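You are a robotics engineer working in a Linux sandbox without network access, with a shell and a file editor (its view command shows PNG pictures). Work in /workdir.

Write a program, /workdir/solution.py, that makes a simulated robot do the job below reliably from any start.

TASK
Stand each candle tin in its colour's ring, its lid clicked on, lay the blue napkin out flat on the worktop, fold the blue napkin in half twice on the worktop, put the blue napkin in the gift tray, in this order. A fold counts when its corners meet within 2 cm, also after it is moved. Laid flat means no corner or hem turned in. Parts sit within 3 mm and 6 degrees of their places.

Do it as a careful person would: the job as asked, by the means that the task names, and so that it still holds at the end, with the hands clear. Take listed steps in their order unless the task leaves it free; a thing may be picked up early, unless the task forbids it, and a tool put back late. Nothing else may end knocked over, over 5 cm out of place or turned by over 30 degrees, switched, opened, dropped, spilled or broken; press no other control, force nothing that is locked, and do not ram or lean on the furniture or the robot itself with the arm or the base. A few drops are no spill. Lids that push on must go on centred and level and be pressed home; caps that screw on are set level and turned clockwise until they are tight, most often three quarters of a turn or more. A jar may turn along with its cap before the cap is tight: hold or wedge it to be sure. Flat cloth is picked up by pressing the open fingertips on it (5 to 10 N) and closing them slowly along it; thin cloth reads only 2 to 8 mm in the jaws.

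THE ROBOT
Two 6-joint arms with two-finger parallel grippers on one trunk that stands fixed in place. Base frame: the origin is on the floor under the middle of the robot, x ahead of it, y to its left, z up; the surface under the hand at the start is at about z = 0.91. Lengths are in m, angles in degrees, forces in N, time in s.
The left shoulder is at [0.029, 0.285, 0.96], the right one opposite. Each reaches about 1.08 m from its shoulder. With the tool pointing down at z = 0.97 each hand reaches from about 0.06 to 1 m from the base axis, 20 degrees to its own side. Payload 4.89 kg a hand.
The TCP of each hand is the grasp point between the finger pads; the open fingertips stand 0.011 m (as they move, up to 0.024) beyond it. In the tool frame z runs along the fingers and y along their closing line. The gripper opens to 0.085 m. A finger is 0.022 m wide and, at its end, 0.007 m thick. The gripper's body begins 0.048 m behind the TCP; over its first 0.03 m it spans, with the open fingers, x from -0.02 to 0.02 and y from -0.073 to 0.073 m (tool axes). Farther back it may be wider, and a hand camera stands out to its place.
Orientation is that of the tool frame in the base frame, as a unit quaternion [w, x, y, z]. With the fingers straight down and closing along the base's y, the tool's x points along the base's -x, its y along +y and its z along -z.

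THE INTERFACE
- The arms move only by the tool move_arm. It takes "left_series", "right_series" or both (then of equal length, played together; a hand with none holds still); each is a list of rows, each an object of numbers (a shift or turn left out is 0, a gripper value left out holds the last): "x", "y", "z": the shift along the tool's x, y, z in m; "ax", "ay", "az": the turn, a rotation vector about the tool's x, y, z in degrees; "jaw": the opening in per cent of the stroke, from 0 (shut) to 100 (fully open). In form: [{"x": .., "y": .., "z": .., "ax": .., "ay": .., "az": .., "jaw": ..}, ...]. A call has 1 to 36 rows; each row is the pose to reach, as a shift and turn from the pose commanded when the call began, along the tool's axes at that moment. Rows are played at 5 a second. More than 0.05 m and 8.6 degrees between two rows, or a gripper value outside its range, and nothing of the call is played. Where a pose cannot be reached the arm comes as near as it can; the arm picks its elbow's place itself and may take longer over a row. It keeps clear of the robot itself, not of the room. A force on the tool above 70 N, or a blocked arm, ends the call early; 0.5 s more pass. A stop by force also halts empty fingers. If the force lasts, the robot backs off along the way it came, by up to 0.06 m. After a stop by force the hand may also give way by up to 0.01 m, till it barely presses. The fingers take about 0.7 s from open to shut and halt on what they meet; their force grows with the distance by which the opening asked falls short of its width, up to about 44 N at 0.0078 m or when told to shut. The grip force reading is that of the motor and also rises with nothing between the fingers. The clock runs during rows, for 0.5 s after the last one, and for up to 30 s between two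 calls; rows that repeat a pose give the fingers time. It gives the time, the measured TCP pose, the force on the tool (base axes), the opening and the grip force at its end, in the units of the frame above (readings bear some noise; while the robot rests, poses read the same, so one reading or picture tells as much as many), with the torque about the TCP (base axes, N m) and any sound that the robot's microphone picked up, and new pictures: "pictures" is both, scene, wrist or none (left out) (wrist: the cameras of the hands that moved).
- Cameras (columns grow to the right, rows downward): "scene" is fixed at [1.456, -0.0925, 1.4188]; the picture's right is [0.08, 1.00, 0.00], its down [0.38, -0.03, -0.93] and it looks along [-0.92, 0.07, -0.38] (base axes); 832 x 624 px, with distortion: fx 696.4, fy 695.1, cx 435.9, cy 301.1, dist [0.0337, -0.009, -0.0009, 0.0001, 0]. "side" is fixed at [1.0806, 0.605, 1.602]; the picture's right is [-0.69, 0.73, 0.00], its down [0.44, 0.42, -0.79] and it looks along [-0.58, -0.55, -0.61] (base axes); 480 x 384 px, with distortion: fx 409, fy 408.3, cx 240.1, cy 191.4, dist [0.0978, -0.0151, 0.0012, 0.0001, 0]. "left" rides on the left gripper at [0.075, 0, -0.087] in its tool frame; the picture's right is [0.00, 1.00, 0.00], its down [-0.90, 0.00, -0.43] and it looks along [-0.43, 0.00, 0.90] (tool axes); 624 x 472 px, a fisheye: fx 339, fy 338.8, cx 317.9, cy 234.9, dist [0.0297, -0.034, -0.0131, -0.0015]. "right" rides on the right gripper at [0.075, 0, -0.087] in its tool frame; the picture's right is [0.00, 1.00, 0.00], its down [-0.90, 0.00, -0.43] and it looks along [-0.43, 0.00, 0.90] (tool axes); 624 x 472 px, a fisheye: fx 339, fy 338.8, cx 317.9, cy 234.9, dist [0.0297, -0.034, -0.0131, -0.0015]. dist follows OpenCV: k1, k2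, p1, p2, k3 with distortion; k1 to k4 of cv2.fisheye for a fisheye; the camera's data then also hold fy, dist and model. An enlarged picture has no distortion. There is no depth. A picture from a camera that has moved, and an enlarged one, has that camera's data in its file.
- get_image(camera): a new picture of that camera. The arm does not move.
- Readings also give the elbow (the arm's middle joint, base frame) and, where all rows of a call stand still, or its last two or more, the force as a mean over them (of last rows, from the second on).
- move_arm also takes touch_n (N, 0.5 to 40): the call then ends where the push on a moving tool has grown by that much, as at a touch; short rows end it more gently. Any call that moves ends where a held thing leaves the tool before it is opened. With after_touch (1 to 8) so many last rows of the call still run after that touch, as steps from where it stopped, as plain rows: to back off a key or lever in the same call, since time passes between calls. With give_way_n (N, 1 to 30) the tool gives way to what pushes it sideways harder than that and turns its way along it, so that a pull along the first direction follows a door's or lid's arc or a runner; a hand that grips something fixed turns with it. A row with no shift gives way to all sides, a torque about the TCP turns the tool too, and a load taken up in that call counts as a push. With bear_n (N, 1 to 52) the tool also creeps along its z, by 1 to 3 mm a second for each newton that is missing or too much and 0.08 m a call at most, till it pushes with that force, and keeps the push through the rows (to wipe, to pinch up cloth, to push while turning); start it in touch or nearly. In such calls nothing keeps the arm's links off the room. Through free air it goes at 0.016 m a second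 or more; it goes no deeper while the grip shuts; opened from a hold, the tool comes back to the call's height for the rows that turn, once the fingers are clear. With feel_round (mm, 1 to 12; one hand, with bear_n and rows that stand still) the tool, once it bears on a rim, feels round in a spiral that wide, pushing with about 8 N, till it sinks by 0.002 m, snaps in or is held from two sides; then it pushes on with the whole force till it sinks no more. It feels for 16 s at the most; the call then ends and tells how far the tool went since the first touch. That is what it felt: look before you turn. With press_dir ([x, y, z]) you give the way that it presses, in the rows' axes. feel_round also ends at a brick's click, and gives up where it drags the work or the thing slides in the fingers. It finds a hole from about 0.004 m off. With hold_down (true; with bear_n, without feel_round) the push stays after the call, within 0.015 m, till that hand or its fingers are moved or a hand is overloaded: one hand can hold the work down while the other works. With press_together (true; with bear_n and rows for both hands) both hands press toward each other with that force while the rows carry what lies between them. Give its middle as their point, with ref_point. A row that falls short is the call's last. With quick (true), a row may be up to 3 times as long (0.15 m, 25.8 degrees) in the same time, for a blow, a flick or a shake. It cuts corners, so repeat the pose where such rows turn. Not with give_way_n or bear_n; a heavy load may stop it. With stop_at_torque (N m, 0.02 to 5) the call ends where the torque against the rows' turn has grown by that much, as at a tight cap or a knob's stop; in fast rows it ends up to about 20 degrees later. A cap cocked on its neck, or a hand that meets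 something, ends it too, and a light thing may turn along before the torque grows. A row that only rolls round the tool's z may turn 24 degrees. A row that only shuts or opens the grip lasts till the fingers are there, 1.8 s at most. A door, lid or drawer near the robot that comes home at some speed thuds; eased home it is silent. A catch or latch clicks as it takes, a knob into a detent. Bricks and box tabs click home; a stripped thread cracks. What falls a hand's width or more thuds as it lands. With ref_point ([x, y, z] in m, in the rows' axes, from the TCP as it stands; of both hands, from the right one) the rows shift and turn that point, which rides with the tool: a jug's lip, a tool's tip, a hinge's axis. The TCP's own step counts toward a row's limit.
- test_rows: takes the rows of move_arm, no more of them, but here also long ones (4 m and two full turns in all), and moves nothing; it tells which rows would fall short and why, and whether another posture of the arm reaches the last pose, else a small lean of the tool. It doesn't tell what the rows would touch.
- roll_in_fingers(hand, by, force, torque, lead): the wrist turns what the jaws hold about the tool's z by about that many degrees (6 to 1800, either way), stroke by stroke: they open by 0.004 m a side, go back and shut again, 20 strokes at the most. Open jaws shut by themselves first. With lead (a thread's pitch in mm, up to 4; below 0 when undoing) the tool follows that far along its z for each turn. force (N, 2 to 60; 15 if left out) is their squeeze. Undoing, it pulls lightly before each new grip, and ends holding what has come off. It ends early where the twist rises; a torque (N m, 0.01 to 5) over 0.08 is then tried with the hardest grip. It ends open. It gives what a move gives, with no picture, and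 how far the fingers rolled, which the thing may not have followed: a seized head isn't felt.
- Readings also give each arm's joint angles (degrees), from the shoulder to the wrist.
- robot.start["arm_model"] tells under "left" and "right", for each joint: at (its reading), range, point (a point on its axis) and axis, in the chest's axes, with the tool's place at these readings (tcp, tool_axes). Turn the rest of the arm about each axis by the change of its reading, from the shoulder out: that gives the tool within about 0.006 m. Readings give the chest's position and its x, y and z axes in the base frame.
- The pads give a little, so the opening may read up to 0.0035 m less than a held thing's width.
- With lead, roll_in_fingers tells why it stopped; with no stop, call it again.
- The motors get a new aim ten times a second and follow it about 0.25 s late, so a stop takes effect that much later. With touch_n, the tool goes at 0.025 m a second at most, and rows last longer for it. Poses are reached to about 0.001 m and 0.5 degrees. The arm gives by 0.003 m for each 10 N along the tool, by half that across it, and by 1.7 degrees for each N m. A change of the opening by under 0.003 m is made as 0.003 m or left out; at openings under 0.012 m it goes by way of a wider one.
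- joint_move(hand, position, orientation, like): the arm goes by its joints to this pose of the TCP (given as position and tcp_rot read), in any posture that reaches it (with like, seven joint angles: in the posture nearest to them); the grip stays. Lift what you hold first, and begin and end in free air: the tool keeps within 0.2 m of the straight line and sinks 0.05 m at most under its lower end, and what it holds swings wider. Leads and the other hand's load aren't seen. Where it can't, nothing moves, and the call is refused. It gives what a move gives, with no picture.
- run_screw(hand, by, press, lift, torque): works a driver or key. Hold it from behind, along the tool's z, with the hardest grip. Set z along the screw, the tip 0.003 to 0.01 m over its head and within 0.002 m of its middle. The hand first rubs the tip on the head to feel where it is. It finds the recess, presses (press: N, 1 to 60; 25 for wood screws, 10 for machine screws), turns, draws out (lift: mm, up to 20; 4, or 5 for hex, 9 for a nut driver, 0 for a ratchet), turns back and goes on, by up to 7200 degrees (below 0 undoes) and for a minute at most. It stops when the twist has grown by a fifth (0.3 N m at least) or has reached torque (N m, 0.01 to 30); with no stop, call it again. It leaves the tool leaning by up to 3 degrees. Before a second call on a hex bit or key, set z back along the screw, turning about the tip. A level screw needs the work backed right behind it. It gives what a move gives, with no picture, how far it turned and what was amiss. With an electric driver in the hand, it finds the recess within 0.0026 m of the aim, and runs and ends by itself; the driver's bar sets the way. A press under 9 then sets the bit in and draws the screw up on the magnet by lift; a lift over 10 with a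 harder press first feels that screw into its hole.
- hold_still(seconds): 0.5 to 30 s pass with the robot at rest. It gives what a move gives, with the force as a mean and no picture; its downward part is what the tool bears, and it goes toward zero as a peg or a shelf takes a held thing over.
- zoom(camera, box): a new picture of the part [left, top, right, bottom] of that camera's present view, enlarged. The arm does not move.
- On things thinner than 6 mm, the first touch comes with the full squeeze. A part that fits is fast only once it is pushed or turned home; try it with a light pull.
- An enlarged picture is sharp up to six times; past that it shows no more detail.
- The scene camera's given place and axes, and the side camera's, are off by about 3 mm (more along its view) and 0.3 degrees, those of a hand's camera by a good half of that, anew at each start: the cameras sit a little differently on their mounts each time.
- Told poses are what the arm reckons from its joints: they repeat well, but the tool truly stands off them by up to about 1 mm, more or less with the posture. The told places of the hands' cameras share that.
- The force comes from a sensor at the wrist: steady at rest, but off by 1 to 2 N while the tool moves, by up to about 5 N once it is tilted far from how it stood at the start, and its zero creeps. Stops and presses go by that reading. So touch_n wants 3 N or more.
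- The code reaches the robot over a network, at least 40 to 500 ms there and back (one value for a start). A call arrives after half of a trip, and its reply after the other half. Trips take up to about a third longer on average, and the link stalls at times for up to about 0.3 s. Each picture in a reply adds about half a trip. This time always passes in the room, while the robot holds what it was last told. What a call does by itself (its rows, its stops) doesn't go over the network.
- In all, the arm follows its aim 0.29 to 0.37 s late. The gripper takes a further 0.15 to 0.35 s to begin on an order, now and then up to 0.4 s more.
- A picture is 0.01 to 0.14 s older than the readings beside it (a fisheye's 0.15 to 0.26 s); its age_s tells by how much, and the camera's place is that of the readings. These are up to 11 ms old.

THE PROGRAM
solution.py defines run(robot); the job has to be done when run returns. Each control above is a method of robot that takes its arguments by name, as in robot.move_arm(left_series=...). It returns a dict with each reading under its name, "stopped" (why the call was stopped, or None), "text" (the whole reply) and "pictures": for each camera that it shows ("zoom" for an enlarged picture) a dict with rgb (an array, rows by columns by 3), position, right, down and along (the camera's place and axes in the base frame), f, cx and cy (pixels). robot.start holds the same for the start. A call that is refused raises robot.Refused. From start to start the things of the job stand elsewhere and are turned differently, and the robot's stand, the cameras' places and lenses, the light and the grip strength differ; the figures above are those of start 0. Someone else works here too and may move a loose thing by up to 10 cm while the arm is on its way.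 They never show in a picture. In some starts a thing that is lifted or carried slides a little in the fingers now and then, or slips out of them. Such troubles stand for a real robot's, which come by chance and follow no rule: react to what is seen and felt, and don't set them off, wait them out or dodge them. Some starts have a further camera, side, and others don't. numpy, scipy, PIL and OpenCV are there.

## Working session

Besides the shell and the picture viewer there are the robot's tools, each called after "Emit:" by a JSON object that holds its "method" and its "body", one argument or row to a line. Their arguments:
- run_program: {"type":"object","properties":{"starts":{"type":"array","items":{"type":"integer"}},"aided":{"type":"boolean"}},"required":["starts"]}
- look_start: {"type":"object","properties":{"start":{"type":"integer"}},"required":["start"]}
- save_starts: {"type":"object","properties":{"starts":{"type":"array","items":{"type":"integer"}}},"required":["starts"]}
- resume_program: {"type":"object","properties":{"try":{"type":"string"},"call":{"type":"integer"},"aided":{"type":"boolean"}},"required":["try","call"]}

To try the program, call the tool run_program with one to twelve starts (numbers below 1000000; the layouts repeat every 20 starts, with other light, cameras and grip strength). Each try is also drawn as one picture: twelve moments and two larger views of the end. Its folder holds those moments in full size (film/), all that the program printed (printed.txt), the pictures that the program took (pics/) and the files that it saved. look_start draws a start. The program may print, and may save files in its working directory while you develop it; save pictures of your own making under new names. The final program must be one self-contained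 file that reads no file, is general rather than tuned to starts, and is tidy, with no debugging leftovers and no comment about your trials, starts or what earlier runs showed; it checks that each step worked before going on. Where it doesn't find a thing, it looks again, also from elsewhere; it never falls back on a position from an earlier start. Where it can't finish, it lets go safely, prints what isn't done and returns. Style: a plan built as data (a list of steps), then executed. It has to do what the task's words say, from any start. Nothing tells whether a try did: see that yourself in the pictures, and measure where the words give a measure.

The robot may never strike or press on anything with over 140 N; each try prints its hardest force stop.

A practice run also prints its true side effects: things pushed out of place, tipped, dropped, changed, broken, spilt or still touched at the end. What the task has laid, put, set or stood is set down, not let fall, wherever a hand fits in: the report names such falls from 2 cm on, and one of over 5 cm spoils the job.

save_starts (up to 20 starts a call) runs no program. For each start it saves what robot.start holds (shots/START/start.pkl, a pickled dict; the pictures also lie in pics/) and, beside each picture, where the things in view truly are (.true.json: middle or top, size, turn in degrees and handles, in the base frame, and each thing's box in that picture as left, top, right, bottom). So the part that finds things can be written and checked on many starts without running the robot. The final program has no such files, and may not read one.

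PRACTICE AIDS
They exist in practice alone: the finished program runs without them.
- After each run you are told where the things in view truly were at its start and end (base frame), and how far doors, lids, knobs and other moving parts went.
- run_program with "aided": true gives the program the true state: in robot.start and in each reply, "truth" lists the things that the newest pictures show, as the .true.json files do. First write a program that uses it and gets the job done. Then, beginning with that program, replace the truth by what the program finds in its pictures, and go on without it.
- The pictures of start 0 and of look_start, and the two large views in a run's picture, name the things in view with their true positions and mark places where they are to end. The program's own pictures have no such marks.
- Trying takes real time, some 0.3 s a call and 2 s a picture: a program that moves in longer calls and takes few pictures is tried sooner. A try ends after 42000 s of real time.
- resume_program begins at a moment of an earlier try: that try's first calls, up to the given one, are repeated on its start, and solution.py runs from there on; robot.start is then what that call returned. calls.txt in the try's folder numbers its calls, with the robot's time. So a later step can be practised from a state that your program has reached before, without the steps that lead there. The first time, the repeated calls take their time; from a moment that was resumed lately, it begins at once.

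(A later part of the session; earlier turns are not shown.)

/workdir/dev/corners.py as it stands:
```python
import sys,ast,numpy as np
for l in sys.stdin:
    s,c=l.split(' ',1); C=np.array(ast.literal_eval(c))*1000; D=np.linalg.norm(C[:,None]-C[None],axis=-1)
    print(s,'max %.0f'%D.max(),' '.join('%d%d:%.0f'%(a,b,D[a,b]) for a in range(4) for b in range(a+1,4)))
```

```bash
cd /workdir && sed -n 1021,1506p solution.py
```

```text
    press = pose(at(top, LID_TOP + fingertips(0) + 0.006), 90 + bench.tray_turn)
    arms.go({'left': [raised(press, SAFE - 0.02), press]}, width=0.0, rest=1)
    for force in (10, 25, 40, 52):
        if force < 30 or arms.clicks == clicks:
            arms.bear('left', force)
    arms.go({'left': raised(arms.aim['left'], SAFE)}, width=0.06)
    if arms.clicks == clicks:
        raise Trouble('it did not click')
    bench.last_held = bench.next_up = None


# ---------------------------------------------------------------- the napkin: looking and holding

OVERHANG = 0.015  # how far the napkin's end stands over the worktop's edge to be gripped
SCOOP = -60  # lean of a hand that grips it there
ABREAST = 0.05  # half the distance between two hands that hold one end of the folded napkin
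CLOSE = 0.063  # half the least distance between two upright hands
EVEN, REACHING = (12, 12), (2, 25)  # how far the left and the right one then lean away from the other

# Length and breadth of the napkin's blue as seen from above, and how far an outline may be off them.
Form = namedtuple('Form', 'long short slack blunt bulge')
FLAT = Form(0.288, 0.285, 0.012, 0.0085, 0.018)
DOG_EARED = Form(0.288, 0.283, 0.014, 0.035, 0.03)
DOUBLED = Form(0.283, 0.142, 0.014, 0.013, 0.014)
QUARTERED = Form(0.147, 0.145, 0.015, 0.02, 0.014)


def lane(bench):
    """y of the middle of the strip of worktop on which the napkin is worked."""
    return bench.tray[1] - 0.475


def bed(bench):
    """The middle of the napkin's place in the tray."""
    return bench.tray + turned(NAPKIN_BED, bench.tray_turn)


def look_at_napkin(bench, xy=None, height=0.42):
    """Finds the napkin and looks at it from straight above."""
    home = np.array([bench.edge + 0.16, lane(bench)])
    for guess in (home if xy is None else xy, home + [0, 0.22], home - [0, 0.25], home + [0.18, 0]):
        for _ in range(3):
            pic = bench.look_down('left' if guess[1] > -0.08 else 'right', guess, height)
            view = TopView(pic, guess, 0.3, TABLE + 0.002)
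            mask = blue(view) * (view.xy[..., 0] > bench.edge - 0.06)
            points = outline(view, mask)
            if points is None:
                break
            cloth = Cloth(view, mask, points)
            if apart(cloth.centre, guess) < 0.06:
                return cloth
            guess = cloth.centre
    raise Trouble('the napkin is not to be seen')


def lies_as(cloth, form):
    """Whether the outline is a clean rectangle of this form."""
    short, long = sorted((cloth.sides[:2] + cloth.sides[2:]) / 2)
    return (cloth.blunt.max() < form.blunt and cloth.bulge < form.bulge
            and np.abs(cloth.sides[:2] - cloth.sides[2:]).max() < 0.02
            and max(abs(long - form.long), abs(short - form.short)) < form.slack)


def last_seen(bench):
    """The napkin as the step before left it or, after a trouble, as it is now."""
    cloth, bench.cloth = bench.cloth or look_at_napkin(bench), None
    return cloth


def pair(middle, height, half, turn=0.0, lean=0.0, yaw=None, width=0.0, splay=(0, 0)):
    """Both hands, half from the middle on either side, leaning about the line between them.
    Their cameras are on the outside, unless a yaw is given for both."""
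    return {hand: within_reach(hand, by_tips(at(middle + turned([0, side * half], turn), TABLE + height),
                                             width, turn + (yaw or -90 * side), turned([0, lean], turn), outward))
            for (hand, side), outward in zip(SIDE.items(), splay)}


def pair_of(left, right):
    """Middle, half distance and turn of two spots."""
    return (left + right) / 2, apart(left, right) / 2, heading(turned(left - right, -90))


def go_through(arms, stations, **options):
    return arms.go({hand: [station[hand] for station in stations] for hand in stations[0]}, **options)


def part(arms, xy, splay):
    """Takes the two hands up over xy and away from each other."""
    go_through(arms, [pair(xy, 0.16, ABREAST, lean=-30, splay=splay), pair([xy[0], min(xy[1], 0.1)], 0.18, 0.2, lean=-20)])


def come_down(bench, spots, width):
    """Brings the fingertips of the hands just over their spots on the worktop, given as (xy, yaw)."""
    arms = bench.arms
    close = len(spots) == 2 and apart(*(xy for xy, _ in spots.values())) < 2 * CLOSE
    goals = {hand: within_reach(hand, by_tips(at(xy, TABLE + 0.004 + 0.002 * close), width, yaw, splay=EVEN[0] * close))
             for hand, (xy, yaw) in spots.items()}
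    above = {hand: within_reach(hand, shifted(goal, z=0.06)) for hand, goal in goals.items()}
    if len(goals) == 1:
        bench.travel(*next(iter(above.items())), width=width)
    else:
        arms.go({hand: [within_reach(hand, shifted(p, y=0.08 * SIDE[hand] * close, z=SAFE + 0.03 - p[2])), p]
                 for hand, p in above.items()}, width=width)
    arms.move({hand: shifted(goal, z=0.015) for hand, goal in goals.items()}, step=0.02)
    arms.move(goals, step=0.008)


def holds_cloth(arms, hand, least=0.0006, most=0.0135):
    return least < arms.width(hand) < most


def check_held(arms, hands=HANDS):
    if not all(holds_cloth(arms, hand) for hand in hands):
        raise Trouble('the cloth slipped out of the fingers')


def pinch(bench, spots, width):
    """Presses the open fingertips on the cloth and closes them along it."""
    arms = bench.arms
    come_down(bench, spots, width)
    widths = [width, width, *np.linspace(width, 0, 6), 0, 0]
    arms.play({hand: [(arms.aim[hand], w) for w in widths] for hand in spots}, bear_n=7)
    arms.move({hand: shifted(arms.measured(hand), z=0.002) for hand in spots}, width=0.0, rest=2)
    if not all(holds_cloth(arms, hand, least=0.00135) for hand in spots):
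        raise Trouble('the fingers did not take the cloth')


def pull_taut(arms, place, half):
    """Draws the hands apart till the cloth between them is taut; place gives their poses for a half distance."""
    arms.move(place(half), step=0.004, touch_n=3)
    check_held(arms)
    tips = [arms.measured(h)[:3] + attitude(arms.measured(h)).apply([0, 0, fingertips(0)]) for h in HANDS]
    return apart(*tips) / 2 - 0.0015


def lift_off(arms, hands):
    """Lifts the fingertips off the cloth, and the hands away from each other."""
    arms.go({hand: [within_reach(hand, shifted(arms.aim[hand], z=0.04)),
                    within_reach(hand, shifted(raised(arms.aim[hand], SAFE), y=0.06 * SIDE[hand]))] for hand in hands})


def slide(bench, cloth, shifts):
    """Draws the left and the right side of the napkin along x, with fingertips pressed on its leading end."""
    arms, ahead = bench.arms, np.mean(shifts) > 0
    spots = {}
    for hand, k, shift in zip(HANDS, (3, 2) if ahead else (0, 1), shifts):
        xy = cloth.nearest(cloth.corners[k]) + turned([-0.03 if ahead else 0.03, -0.02 * SIDE[hand]], cloth.turn)
        spots[hand] = (np.array([max(xy[0], bench.edge + 0.014 - min(shift, 0)), xy[1]]), -90 * SIDE[hand])
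    if spots['left'][0][1] - spots['right'][0][1] < 0.09:
        spots = {'left': (cloth.heart, 0)}
    come_down(bench, spots, 0.026)
    ends = {hand: shifted(arms.aim[hand], shift, 0.001 * SIDE[hand]) for hand, shift in zip(spots, shifts)}
    arms.play({hand: [(arms.aim[hand], None)] * 2 for hand in spots}, bear_n=7)
    arms.move({hand: within_reach(hand, raised(end, arms.aim[hand][2])) for hand, end in ends.items()},
              step=0.01, rest=1, bear_n=7)
    lift_off(arms, spots)
    return look_at_napkin(bench, cloth.centre + [np.mean(shifts), 0])


def open_corner(bench, cloth, k):
    """Holds the napkin down with one hand. The other sweeps a turned-up corner outward, just clear of
    the cloth under it, and presses it flat."""
    arms, corner, depth = bench.arms, cloth.corners[k], cloth.blunt[k]
    sweeper, holder = HANDS if k in (0, 3) else HANDS[::-1]
    out, run = unit(corner - cloth.centre), 0.024 + 2 * depth
    yaw = (heading(out) + 90) % 180 - 90 - 90 * SIDE[sweeper]
    come_down(bench, {sweeper: (corner - run * out, yaw), holder: (corner - 0.28 * out, -90 * SIDE[holder])}, 0.0)
    arms.bear(holder, 8, hold_down=True)
    arms.bear(sweeper, 4, rows=2)
    clear = shifted(arms.measured(sweeper), z=0.003)
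    arms.move({sweeper: clear}, rest=1)
    arms.move({sweeper: within_reach(sweeper, shifted(clear, *(run - depth / 2) * out))}, step=0.006, touch_n=5)
    arms.bear(sweeper, 10, rows=12)
    lift_off(arms, HANDS)
    return look_at_napkin(bench, cloth.centre)


def lay_down(bench, hands):
    """Trails the cloth that these hands hold down onto the middle of the worktop."""
    arms = bench.arms
    height = max(np.mean([arms.aim[hand][2] for hand in hands]) - TABLE, 0.1)
    for other in set(HANDS) - set(hands):
        arms.move({other: [raised(arms.aim[other], TABLE + height), pose((0.5, lane(bench) + 0.45 * SIDE[other], 1.2))]})
    x, y = np.mean([arms.aim[hand][:2] for hand in hands], axis=0)
    end = bench.edge + 0.08
    for place in ((x, y, height), (end + 0.7 * height, lane(bench), height), (end, lane(bench), 0.04)):
        shift = np.add(place, [0, 0, TABLE]) - np.mean([arms.aim[hand][:3] for hand in hands], axis=0)
        arms.move({hand: within_reach(hand, shifted(arms.aim[hand], *shift)) for hand in hands}, step=0.03)
    bench.hem_faces = (1, 0)


# ---------------------------------------------------------------- the napkin: laying it flat

def fetch_back(bench, cloth):
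    """Picks the napkin up by its middle and lays it down anew on the free part of the worktop."""
    arms, bench.misses = bench.arms, 0
    pinch(bench, {'left': (cloth.heart, -90)}, 0.04)
    arms.go({'left': within_reach('left', raised(arms.aim['left'], TABLE + 0.3))}, step=0.03)
    lay_down(bench, ['left'])
    arms.grip(['left'], 0.03)


def all_on_top(bench, cloth):
    """Draws the napkin in till none of it hangs over the worktop's edge."""
    for _ in range(3):
        if cloth.points[:, 0].min() > bench.edge + 0.003:
            break
        spread = cloth.area > 0.7 * NAPKIN ** 2
        shifts = bench.edge + NAPKIN + 0.024 - cloth.corners[[3, 2], 0]
        cloth = slide(bench, cloth, np.maximum(shifts, 0.01) if spread else (0.07, 0.07))
    return cloth


def shake_out(bench, cloth):
    """Lifts the napkin by the ends of a hem, draws it taut and trails it over the worktop.
    If it is sure to trail at full length, the hem is let go just beyond the edge, where it drops open.
    Gives the napkin as it then lies, and whether it was held by its very corners."""
    arms, y = bench.arms, lane(bench)
    corners = sorted(find_hem(cloth.view, cloth.mask, bench.hem_faces), key=lambda corner: -corner.xy[1])
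    depth = (0.011, 0.016, 0.021)[bench.misses % 3]
    spots = {hand: (c.xy + 0.011 * c.along + depth * c.inward, heading(turned(c.along, 90 * SIDE[hand])) - 90 * SIDE[hand])
             for hand, c in zip(HANDS, corners)}
    bench.misses += 1
    pinch(bench, spots, 0.032)
    bench.misses = 0
    middle, half, turn = pair_of(*(xy for xy, _ in spots.values()))
    arms.go({hand: within_reach(hand, shifted(arms.aim[hand], z=0.06)) for hand in HANDS}, step=0.03)
    high, splay = np.array([bench.edge + 0.2, y]), EVEN if half < CLOSE else (0, 0)
    go_through(arms, [pair(middle + (high - middle) * t, 0.08 + 0.215 * t, half, turn * (1 - t), -20 * t, splay=splay)
                      for t in (0.3, 0.65, 1)], step=0.04)
    check_held(arms)
    half = pull_taut(arms, lambda h: pair(high, 0.295, h, lean=-20, splay=splay), 0.145)
    bench.hem_faces = (1, 0)
    hangs_open = 0.1 < half < 0.139 and (cloth.area > 0.7 * NAPKIN ** 2 or not bench.creased)
    end = bench.edge + (0 if hangs_open else 0.06)
    way = ((0.32, 0.29, -35), (0.32, 0.285, -35), (0.28, 0.225, -30), (0.12, 0.05, -5), (0.03, 0.01, 0), (-0.008, 0.006, 0))
    go_through(arms, [pair([min(end + x, bench.edge + 0.32), y], z, half, lean=lean, splay=splay)
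                      for x, z, lean in way], step=0.03)
    check_held(arms)
    arms.go(pair([end - 0.02, y], 0.006, half, splay=splay), width=0.03, rest=2)
    go_through(arms, [pair([end - 0.02, y], 0.12, half, splay=splay), pair([end, y], 0.13, max(half, 0.13))])
    return all_on_top(bench, look_at_napkin(bench, np.array([bench.edge + 0.13, y]))), half > 0.1255


def lay_flat(bench):
    cloth = look_at_napkin(bench)
    if cloth.centre[1] > bed(bench)[1] - 0.12 or bench.misses > 3:
        fetch_back(bench, cloth)
        cloth = look_at_napkin(bench)
    cloth = all_on_top(bench, cloth)
    cloth, by_corners = shake_out(bench, cloth)
    if lies_as(cloth, FLAT) and not by_corners:  # a corner that was tucked under the fingers keeps a kink
        bench.hem_faces = (-1, 0)
        cloth, _ = shake_out(bench, cloth)
    for k in range(4):
        if lies_as(cloth, DOG_EARED) and cloth.blunt[k] > FLAT.blunt:
            cloth = all_on_top(bench, open_corner(bench, cloth, k))
    if not lies_as(cloth, FLAT) or cloth.points[:, 0].min() < bench.edge:
        if cloth.area > 0.8 * NAPKIN ** 2:
            tucked_under = lies_as(cloth, DOG_EARED) and cloth.blunt[2:].max() > FLAT.blunt
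            bench.hem_faces = (1, 0) if tucked_under else (-1, 0)
        raise Trouble('it does not lie flat yet')
    bench.cloth = cloth


# ---------------------------------------------------------------- the napkin: folding it and putting it in

def near_end(bench, cloth, form):
    """The left and the right corner of the folded napkin's near end.
    An end that stands far over the edge droops, so the napkin is also measured from its far end."""
    near, far = cloth.corners[:2], cloth.corners[[3, 2]]
    if form is DOUBLED:
        x = np.minimum(near[:, 0] - STRIPE * (not bench.white_far), far[:, 0] + STRIPE * bench.white_far - NAPKIN - 0.002)
    else:
        x = np.minimum(near[:, 0], far[:, 0] - NAPKIN / 2 + 0.002)
    return np.stack([x, near[:, 1]], -1)


def end_at_edge(bench, cloth, form):
    """Checks the napkin's folded form, and slides it till its near end stands the right way over the edge."""
    for _ in range(4):
        over = bench.edge - near_end(bench, cloth, form)[:, 0]
        in_shape = lies_as(cloth, form)
        if in_shape and over.min() > 0.007 and over.max() < 0.025 and 0.011 < over.mean() < 0.022:
            return cloth
        drooping = (over.max() > 0.022 and abs(cloth.sides[2] - form.short) < form.slack
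                    and cloth.area > 0.75 * form.long * form.short)
        if not (in_shape or drooping) or np.abs(over).max() > 0.12 or cloth.sides[1] < cloth.sides[0] - 0.03:
            break
        cloth = slide(bench, cloth, over - OVERHANG if in_shape else over - 0.012)
    raise Rumpled('it does not lie neatly folded at the edge')


def fold_once(bench):
    """Lifts the napkin along its middle line and lays it down doubled, one end over the worktop's edge."""
    arms, cloth = bench.arms, last_seen(bench)
    if not lies_as(cloth, FLAT):
        raise Rumpled('it does not lie flat any more')
    left, right = cloth.middle_of(3), cloth.middle_of(1)
    across, inset = unit(left - right), 0.012
    white_left = cloth.whiteness(3) > cloth.whiteness(1)
    left, right = left + across * (STRIPE * white_left - inset), right - across * (STRIPE * (not white_left) - inset)
    bench.hem_faces, bench.white_far = (-1, 0), white_left
    pinch(bench, {'left': (left, heading(across)), 'right': (right, heading(across))}, 0.034)
    middle, half, turn = pair_of(left, right)

    def hanging(xy, half, turn):
        return pair(xy, 0.17, half, turn, yaw=90)

    arms.go(hanging(middle, half, turn), step=0.025)
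    half = pull_taut(arms, lambda h: hanging(middle, h, turn), half + 0.008)
    crease = np.array([bench.edge - OVERHANG + NAPKIN / 2, min(lane(bench) + 0.11, 0.125)])

    def along(run, z, lean):
        return pair(crease + [0, run], z, half, -90, lean, yaw=90)

    start = crease - [0, 0.22]
    go_through(arms, [hanging(middle + (start - middle) * t, half, turn - (90 + turn) * t)
                      for t in np.linspace(0, 1, 9)[1:]], rest=2)
    check_held(arms)
    way = ((-0.22, 0.142, 0), (-0.15, 0.119, -10), (-0.1, 0.083, -20), (-0.05, 0.035, -35), (0, 0.012, -35))
    go_through(arms, [along(*stop) for stop in way], step=0.02)
    check_held(arms)
    bench.hem_faces, bench.creased = (0, -1), True
    arms.go(along(0, 0.016, -35), width=max(map(arms.width, HANDS)) + 0.012, rest=2)
    go_through(arms, [along(0.025, 0.03, -35), along(0.025, 0.09, -20)], step=0.015)
    arms.go({hand: pose((bench.edge + 0.1, 0.22 * SIDE[hand], SAFE + 0.07)) for hand in HANDS})
    bench.cloth = end_at_edge(bench, look_at_napkin(bench, crease - [0, 0.07]), DOUBLED)


def grip_overhang(bench, y, layers, splay):
    """Takes all layers of the end that stands over the worktop's edge between the fingers of both hands."""
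    arms = bench.arms

    def lower_tips(run, z, width):
        middle = np.array([run, z]) + turned([width / 2, 0], -SCOOP)
        return pair([bench.edge + middle[0], y], middle[1], ABREAST, lean=SCOOP, width=width, splay=splay)

    above = [pair([bench.edge + 0.05, y], 0.16, half, lean=-20, width=0.06, splay=splay) for half in (0.17, ABREAST)]
    go_through(arms, above + [lower_tips(-0.045, 0.03, 0.06)], width=0.06)
    go_through(arms, [lower_tips(-0.042, -0.036, 0.06), lower_tips(-0.022, -0.036, 0.06)], step=0.02)
    arms.move(lower_tips(-0.008, -0.036, 0.06), step=0.005, touch_n=8)
    rise = [(z, w, w) for z, w in zip(np.linspace(-0.032, -0.008, 6), np.linspace(0.055, 0.03, 6))]
    rise += [(-0.008, 0.03, w) for w in (0.03, 0.02, 0.01, 0, 0, 0)]
    arms.play({hand: [(lower_tips(-0.008, z, w)[hand], opening) for z, w, opening in rise] for hand in HANDS})
    arms.move(lower_tips(-0.008, -0.004, 0.03), width=0.0, rest=3)  # frees a finger that has halted on the edge
    if not all(holds_cloth(arms, hand, 0.00056 * layers, 0.006) for hand in HANDS):
        arms.grip(HANDS, 0.03, rows=4)
        go_through(arms, [lower_tips(-0.05, -0.006, 0.03), lower_tips(-0.05, 0.04, 0.03)], step=0.01)
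        part(arms, [bench.edge + 0.05, y], splay)
        raise Trouble('the fingers did not take its end cleanly')


def fold_again(bench):
    """Draws the doubled napkin over the edge by one end till the other end stands over it, and lays end on end."""
    arms, cloth = bench.arms, last_seen(bench)
    if lies_as(cloth, QUARTERED):
        bench.cloth = cloth
        return
    cloth = end_at_edge(bench, cloth, DOUBLED)
    left, right = near_end(bench, cloth, DOUBLED)
    half, askew = apart(left, right) / 2, stripe_turn(cloth.view, cloth.mask)
    end = left - turned([0, half], askew)
    grip_overhang(bench, end[1], 2, EVEN)
    bench.white_far = not bench.white_far
    bite = bench.edge - 0.003 - end[0]
    flap = NAPKIN / 2 - bite - 0.004
    y = min(lane(bench) + 0.08, 0.02)  # where both wrists have room in front of the trunk

    def along(run, z, lean, y=y):
        return pair([bench.edge - OVERHANG + run, y], z, ABREAST, lean=lean, splay=EVEN)

    def page(angle):
        return NAPKIN / 2 + 0.006 + flap * np.cos(np.radians(angle)), 0.012 + 0.8 * flap * np.sin(np.radians(angle))

    way = ((0.035, 0.05, -55), (0.06, 0.15, -35), (0.05, 0.25, -20), (0.03, 0.3, -15))
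    go_through(arms, [along(*stop, end[1]) for stop in way] + [along(-0.04, 0.3, -15)], step=0.03, rest=3)
    check_held(arms)
    way = ((-0.04, 0.24, -10), (0.03, 0.2, -5), (0.12, 0.14, 0), (0.21, 0.06, 15), (NAPKIN - bite - 0.003, 0.018, 20))
    go_through(arms, [along(*stop) for stop in way], step=0.02)
    check_held(arms)
    go_through(arms, [along(*page(angle), 20 - angle * 20 / 105) for angle in range(15, 106, 15)], step=0.02, rest=2)
    found = find_end(bench.eyes.picture('left'), np.array([bench.edge, y]))
    if not found:
        raise Rumpled('its other end is not to be seen')
    corner, turn = found
    base = corner - turned([STRIPE * (not bench.white_far), half + 0.0025], turn)

    def over_base(run, z, lean, width=0.0):
        return pair(base + turned([run, 0], turn), z, ABREAST, turn - askew, lean, width=width, splay=EVEN)

    way = ((0.085, 0.085, -22), (0.062, 0.058, -44), (0.044, 0.036, SCOOP), (0.03, 0.02, SCOOP), (bite, 0.012, SCOOP))
    go_through(arms, [over_base(*stop) for stop in way], step=0.02)  # low, so that the end is drawn there, not pushed
    check_held(arms)
    gap = max(map(arms.width, HANDS)) + 0.01
    arms.go(over_base(bite, 0.01 + gap / 2, SCOOP, gap), width=gap, rest=3)
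    go_through(arms, [over_base(-0.022, 0.008 + gap / 2, SCOOP, gap), over_base(-0.025, 0.05, -40, gap)], step=0.01)
    part(arms, [bench.edge + 0.05, y], EVEN)
    bench.cloth = end_at_edge(bench, look_at_napkin(bench, base + [NAPKIN / 4, 0], 0.3), QUARTERED)


def lies_in_tray(bench, cloth):
    return apart(cloth.centre, bed(bench)) < 0.03 and lies_as(cloth, QUARTERED)


def put_in_tray(bench):
    """Grips all layers of the folded napkin, carries it to the tray and lays it in, creased side first."""
    arms, cloth = bench.arms, last_seen(bench)
    if lies_in_tray(bench, cloth):
        return
    bench.survey_tray()
    (x, y), _, askew = pair_of(*near_end(bench, end_at_edge(bench, cloth, QUARTERED), QUARTERED))
    grip_overhang(bench, y, 4, REACHING)

    def in_bed(run, z, lean, width=0.0):
        return pair(bed(bench) + turned([run + bench.edge - OVERHANG - x, 0], bench.tray_turn), TRAY_FLOOR - TABLE + z,
                    ABREAST, bench.tray_turn - askew, lean, width=width, splay=REACHING)

    lift = ((0.015, 0.05, -55), (0.05, 0.13, -50), (0.07, 0.19, -50))
    go_through(arms, [pair([bench.edge + run, y], z, ABREAST, lean=lean, splay=REACHING) for run, z, lean in lift]
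               + [in_bed(0.03, 0.185, -50), in_bed(0.061, 0.16, -50)], step=0.025, rest=3)
    check_held(arms)
    way = ((0.061, 0.13, -50), (0.034, 0.11, -50), (0.002, 0.085, -50), (-0.026, 0.055, -45), (-0.044, 0.028, -40),
           (-0.048, 0.016, -35), (-0.054, 0.016, -35))
    go_through(arms, [in_bed(*stop) for stop in way], step=0.012)
    check_held(arms)
    gap = max(map(arms.width, HANDS)) + 0.013
    arms.go(in_bed(-0.055, 0.02, -35, gap), width=gap, rest=3)
    go_through(arms, [in_bed(-0.073, 0.042, -35, gap), in_bed(-0.08, 0.1, -35, gap)], step=0.01)
    part(arms, bed(bench) - [0.06, 0], REACHING)
    if not lies_in_tray(bench, look_at_napkin(bench, bed(bench), 0.3)):
        raise Rumpled('it does not lie folded in its place')


# ---------------------------------------------------------------- the plan

Step = namedtuple('Step', 'outcome action arguments tries')
LAY_FLAT = Step('the napkin laid out flat', lay_flat, (), 15)
PLAN = [
    Step('the gift tray found', get_bearings, (), 3),
    Step('the right camera calibrated', calibrate_right, (), 3),
    *(Step(f'the {colour} tin stood in its ring', stand_tin, (colour,), 7) for colour in COLOURS),
    *(Step(f'the lid clicked onto the {colour} tin', close_tin, (colour,), 7) for colour in COLOURS),
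    LAY_FLAT,
    Step('the napkin folded once', fold_once, (), 9),
    Step('the napkin folded twice', fold_again, (), 7),
    Step('the napkin put in the tray', put_in_tray, (), 7),
]


def recover(bench):
    """Puts down whatever is held, lifts the hands clear and forgets where the loose things were."""
    arms = bench.arms
    for hand in HANDS:
        if (holds(arms, hand, TIN) or holds(arms, hand, LID)) and arms.state[hand + '_finger_force'] > 10:
            if np.hypot(*arms.aim[hand][4:]) > 45:  # the arm has no room under a hand that lies so flat
                high = raised(arms.aim[hand], SAFE + 0.05)
                arms.move({hand: [high, pose(high[:3], high[3])]})
            arms.move({hand: raised(arms.aim[hand], TABLE + 0.02)}, step=0.005, touch_n=4)
    holding = [hand for hand in HANDS if holds_cloth(arms, hand)]
    if any(arms.aim[hand][2] > TABLE + 0.05 for hand in holding):
        lay_down(bench, holding)
    for hand in HANDS:
        arms.grip([hand], min(arms.width(hand) + 0.02, STROKE))
    for hand in HANDS:
        if arms.aim[hand][2] < SAFE - 0.025:
            arms.move({hand: within_reach(hand, raised(arms.aim[hand], SAFE))})
    bench.discs, bench.cloth = [], None


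def run(robot):
    bench, number, tried = Bench(robot), 0, [0] * len(PLAN)
    while number < len(PLAN) and tried[number] < PLAN[number].tries:
        step = PLAN[number]
        tried[number] += 1
        try:
            step.action(bench, *step.arguments)
            print('done:', step.outcome)
            number += 1
        except (Trouble, robot.Refused) as trouble:
            print(f'trouble with "{step.outcome}": {trouble}')
            recover(bench)
            if isinstance(trouble, Rumpled):
                number = PLAN.index(LAY_FLAT)
    for step in PLAN[number:]:
        print('NOT DONE:', step.outcome)
```

```bash
cd /workdir && ls runs | grep -E "^053" ; for d in runs/053*; do echo "== $d"; grep -vE "^done:" $d/printed.txt; grep -c "^done:" $d/printed.txt; done; ls dev | grep -i end; [ -f dev/end053.txt ] && python dev/corners.py < dev/end053.txt; cmp solution.py dev/final_053.py.txt && echo SAME
```

```text
053_start1072
053_start1073
053_start1075
053_start1076
053_start1077
053_start1078
053_start1079
053_start1080
053_start1091
053_start1107
== runs/053_start1072
trouble with "the orange tin stood in its ring": the fingers did not close on it
14
== runs/053_start1073
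14
== runs/053_start1075
trouble with "the pink tin stood in its ring": the fingers did not close on it
trouble with "the napkin laid out flat": it does not lie flat yet
14
== runs/053_start1076
trouble with "the lid clicked onto the pink tin": the fingers did not close on it
14
== runs/053_start1077
trouble with "the lid clicked onto the pink tin": stopped in row 6 (right hand): the held thing left the tool
14
== runs/053_start1078
trouble with "the lid clicked onto the teal tin": stopped in row 9 (right hand): the held thing left the tool
14
== runs/053_start1079
14
== runs/053_start1080
14
== runs/053_start1091
trouble with "the napkin laid out flat": the fingers did not take the cloth
14
== runs/053_start1107
trouble with "the napkin laid out flat": it does not lie flat yet
14
end032.txt
end041.txt
end049.txt
end050.txt
end053.txt
t_end.py
1091 max 9 01:9 02:5 03:3 12:6 13:9 23:8
1072 max 5 01:4 02:2 03:2 12:4 13:5 23:2
1073 max 8 01:8 02:2 03:3 12:8 13:7 23:4
1075 max 8 01:8 02:2 03:3 12:7 13:8 23:4
1076 max 13 01:13 02:12 03:3 12:9 13:10 23:11
1077 max 7 01:5 02:6 03:2 12:4 13:5 23:7
1078 max 10 01:10 02:7 03:4 12:6 13:9 23:5
1079 max 7 01:7 02:5 03:2 12:5 13:6 23:5
1080 max 4 01:4 02:4 03:2 12:3 13:3 23:3
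1107 max 22 01:7 02:7 03:22 12:3 13:21 23:19
SAME
```

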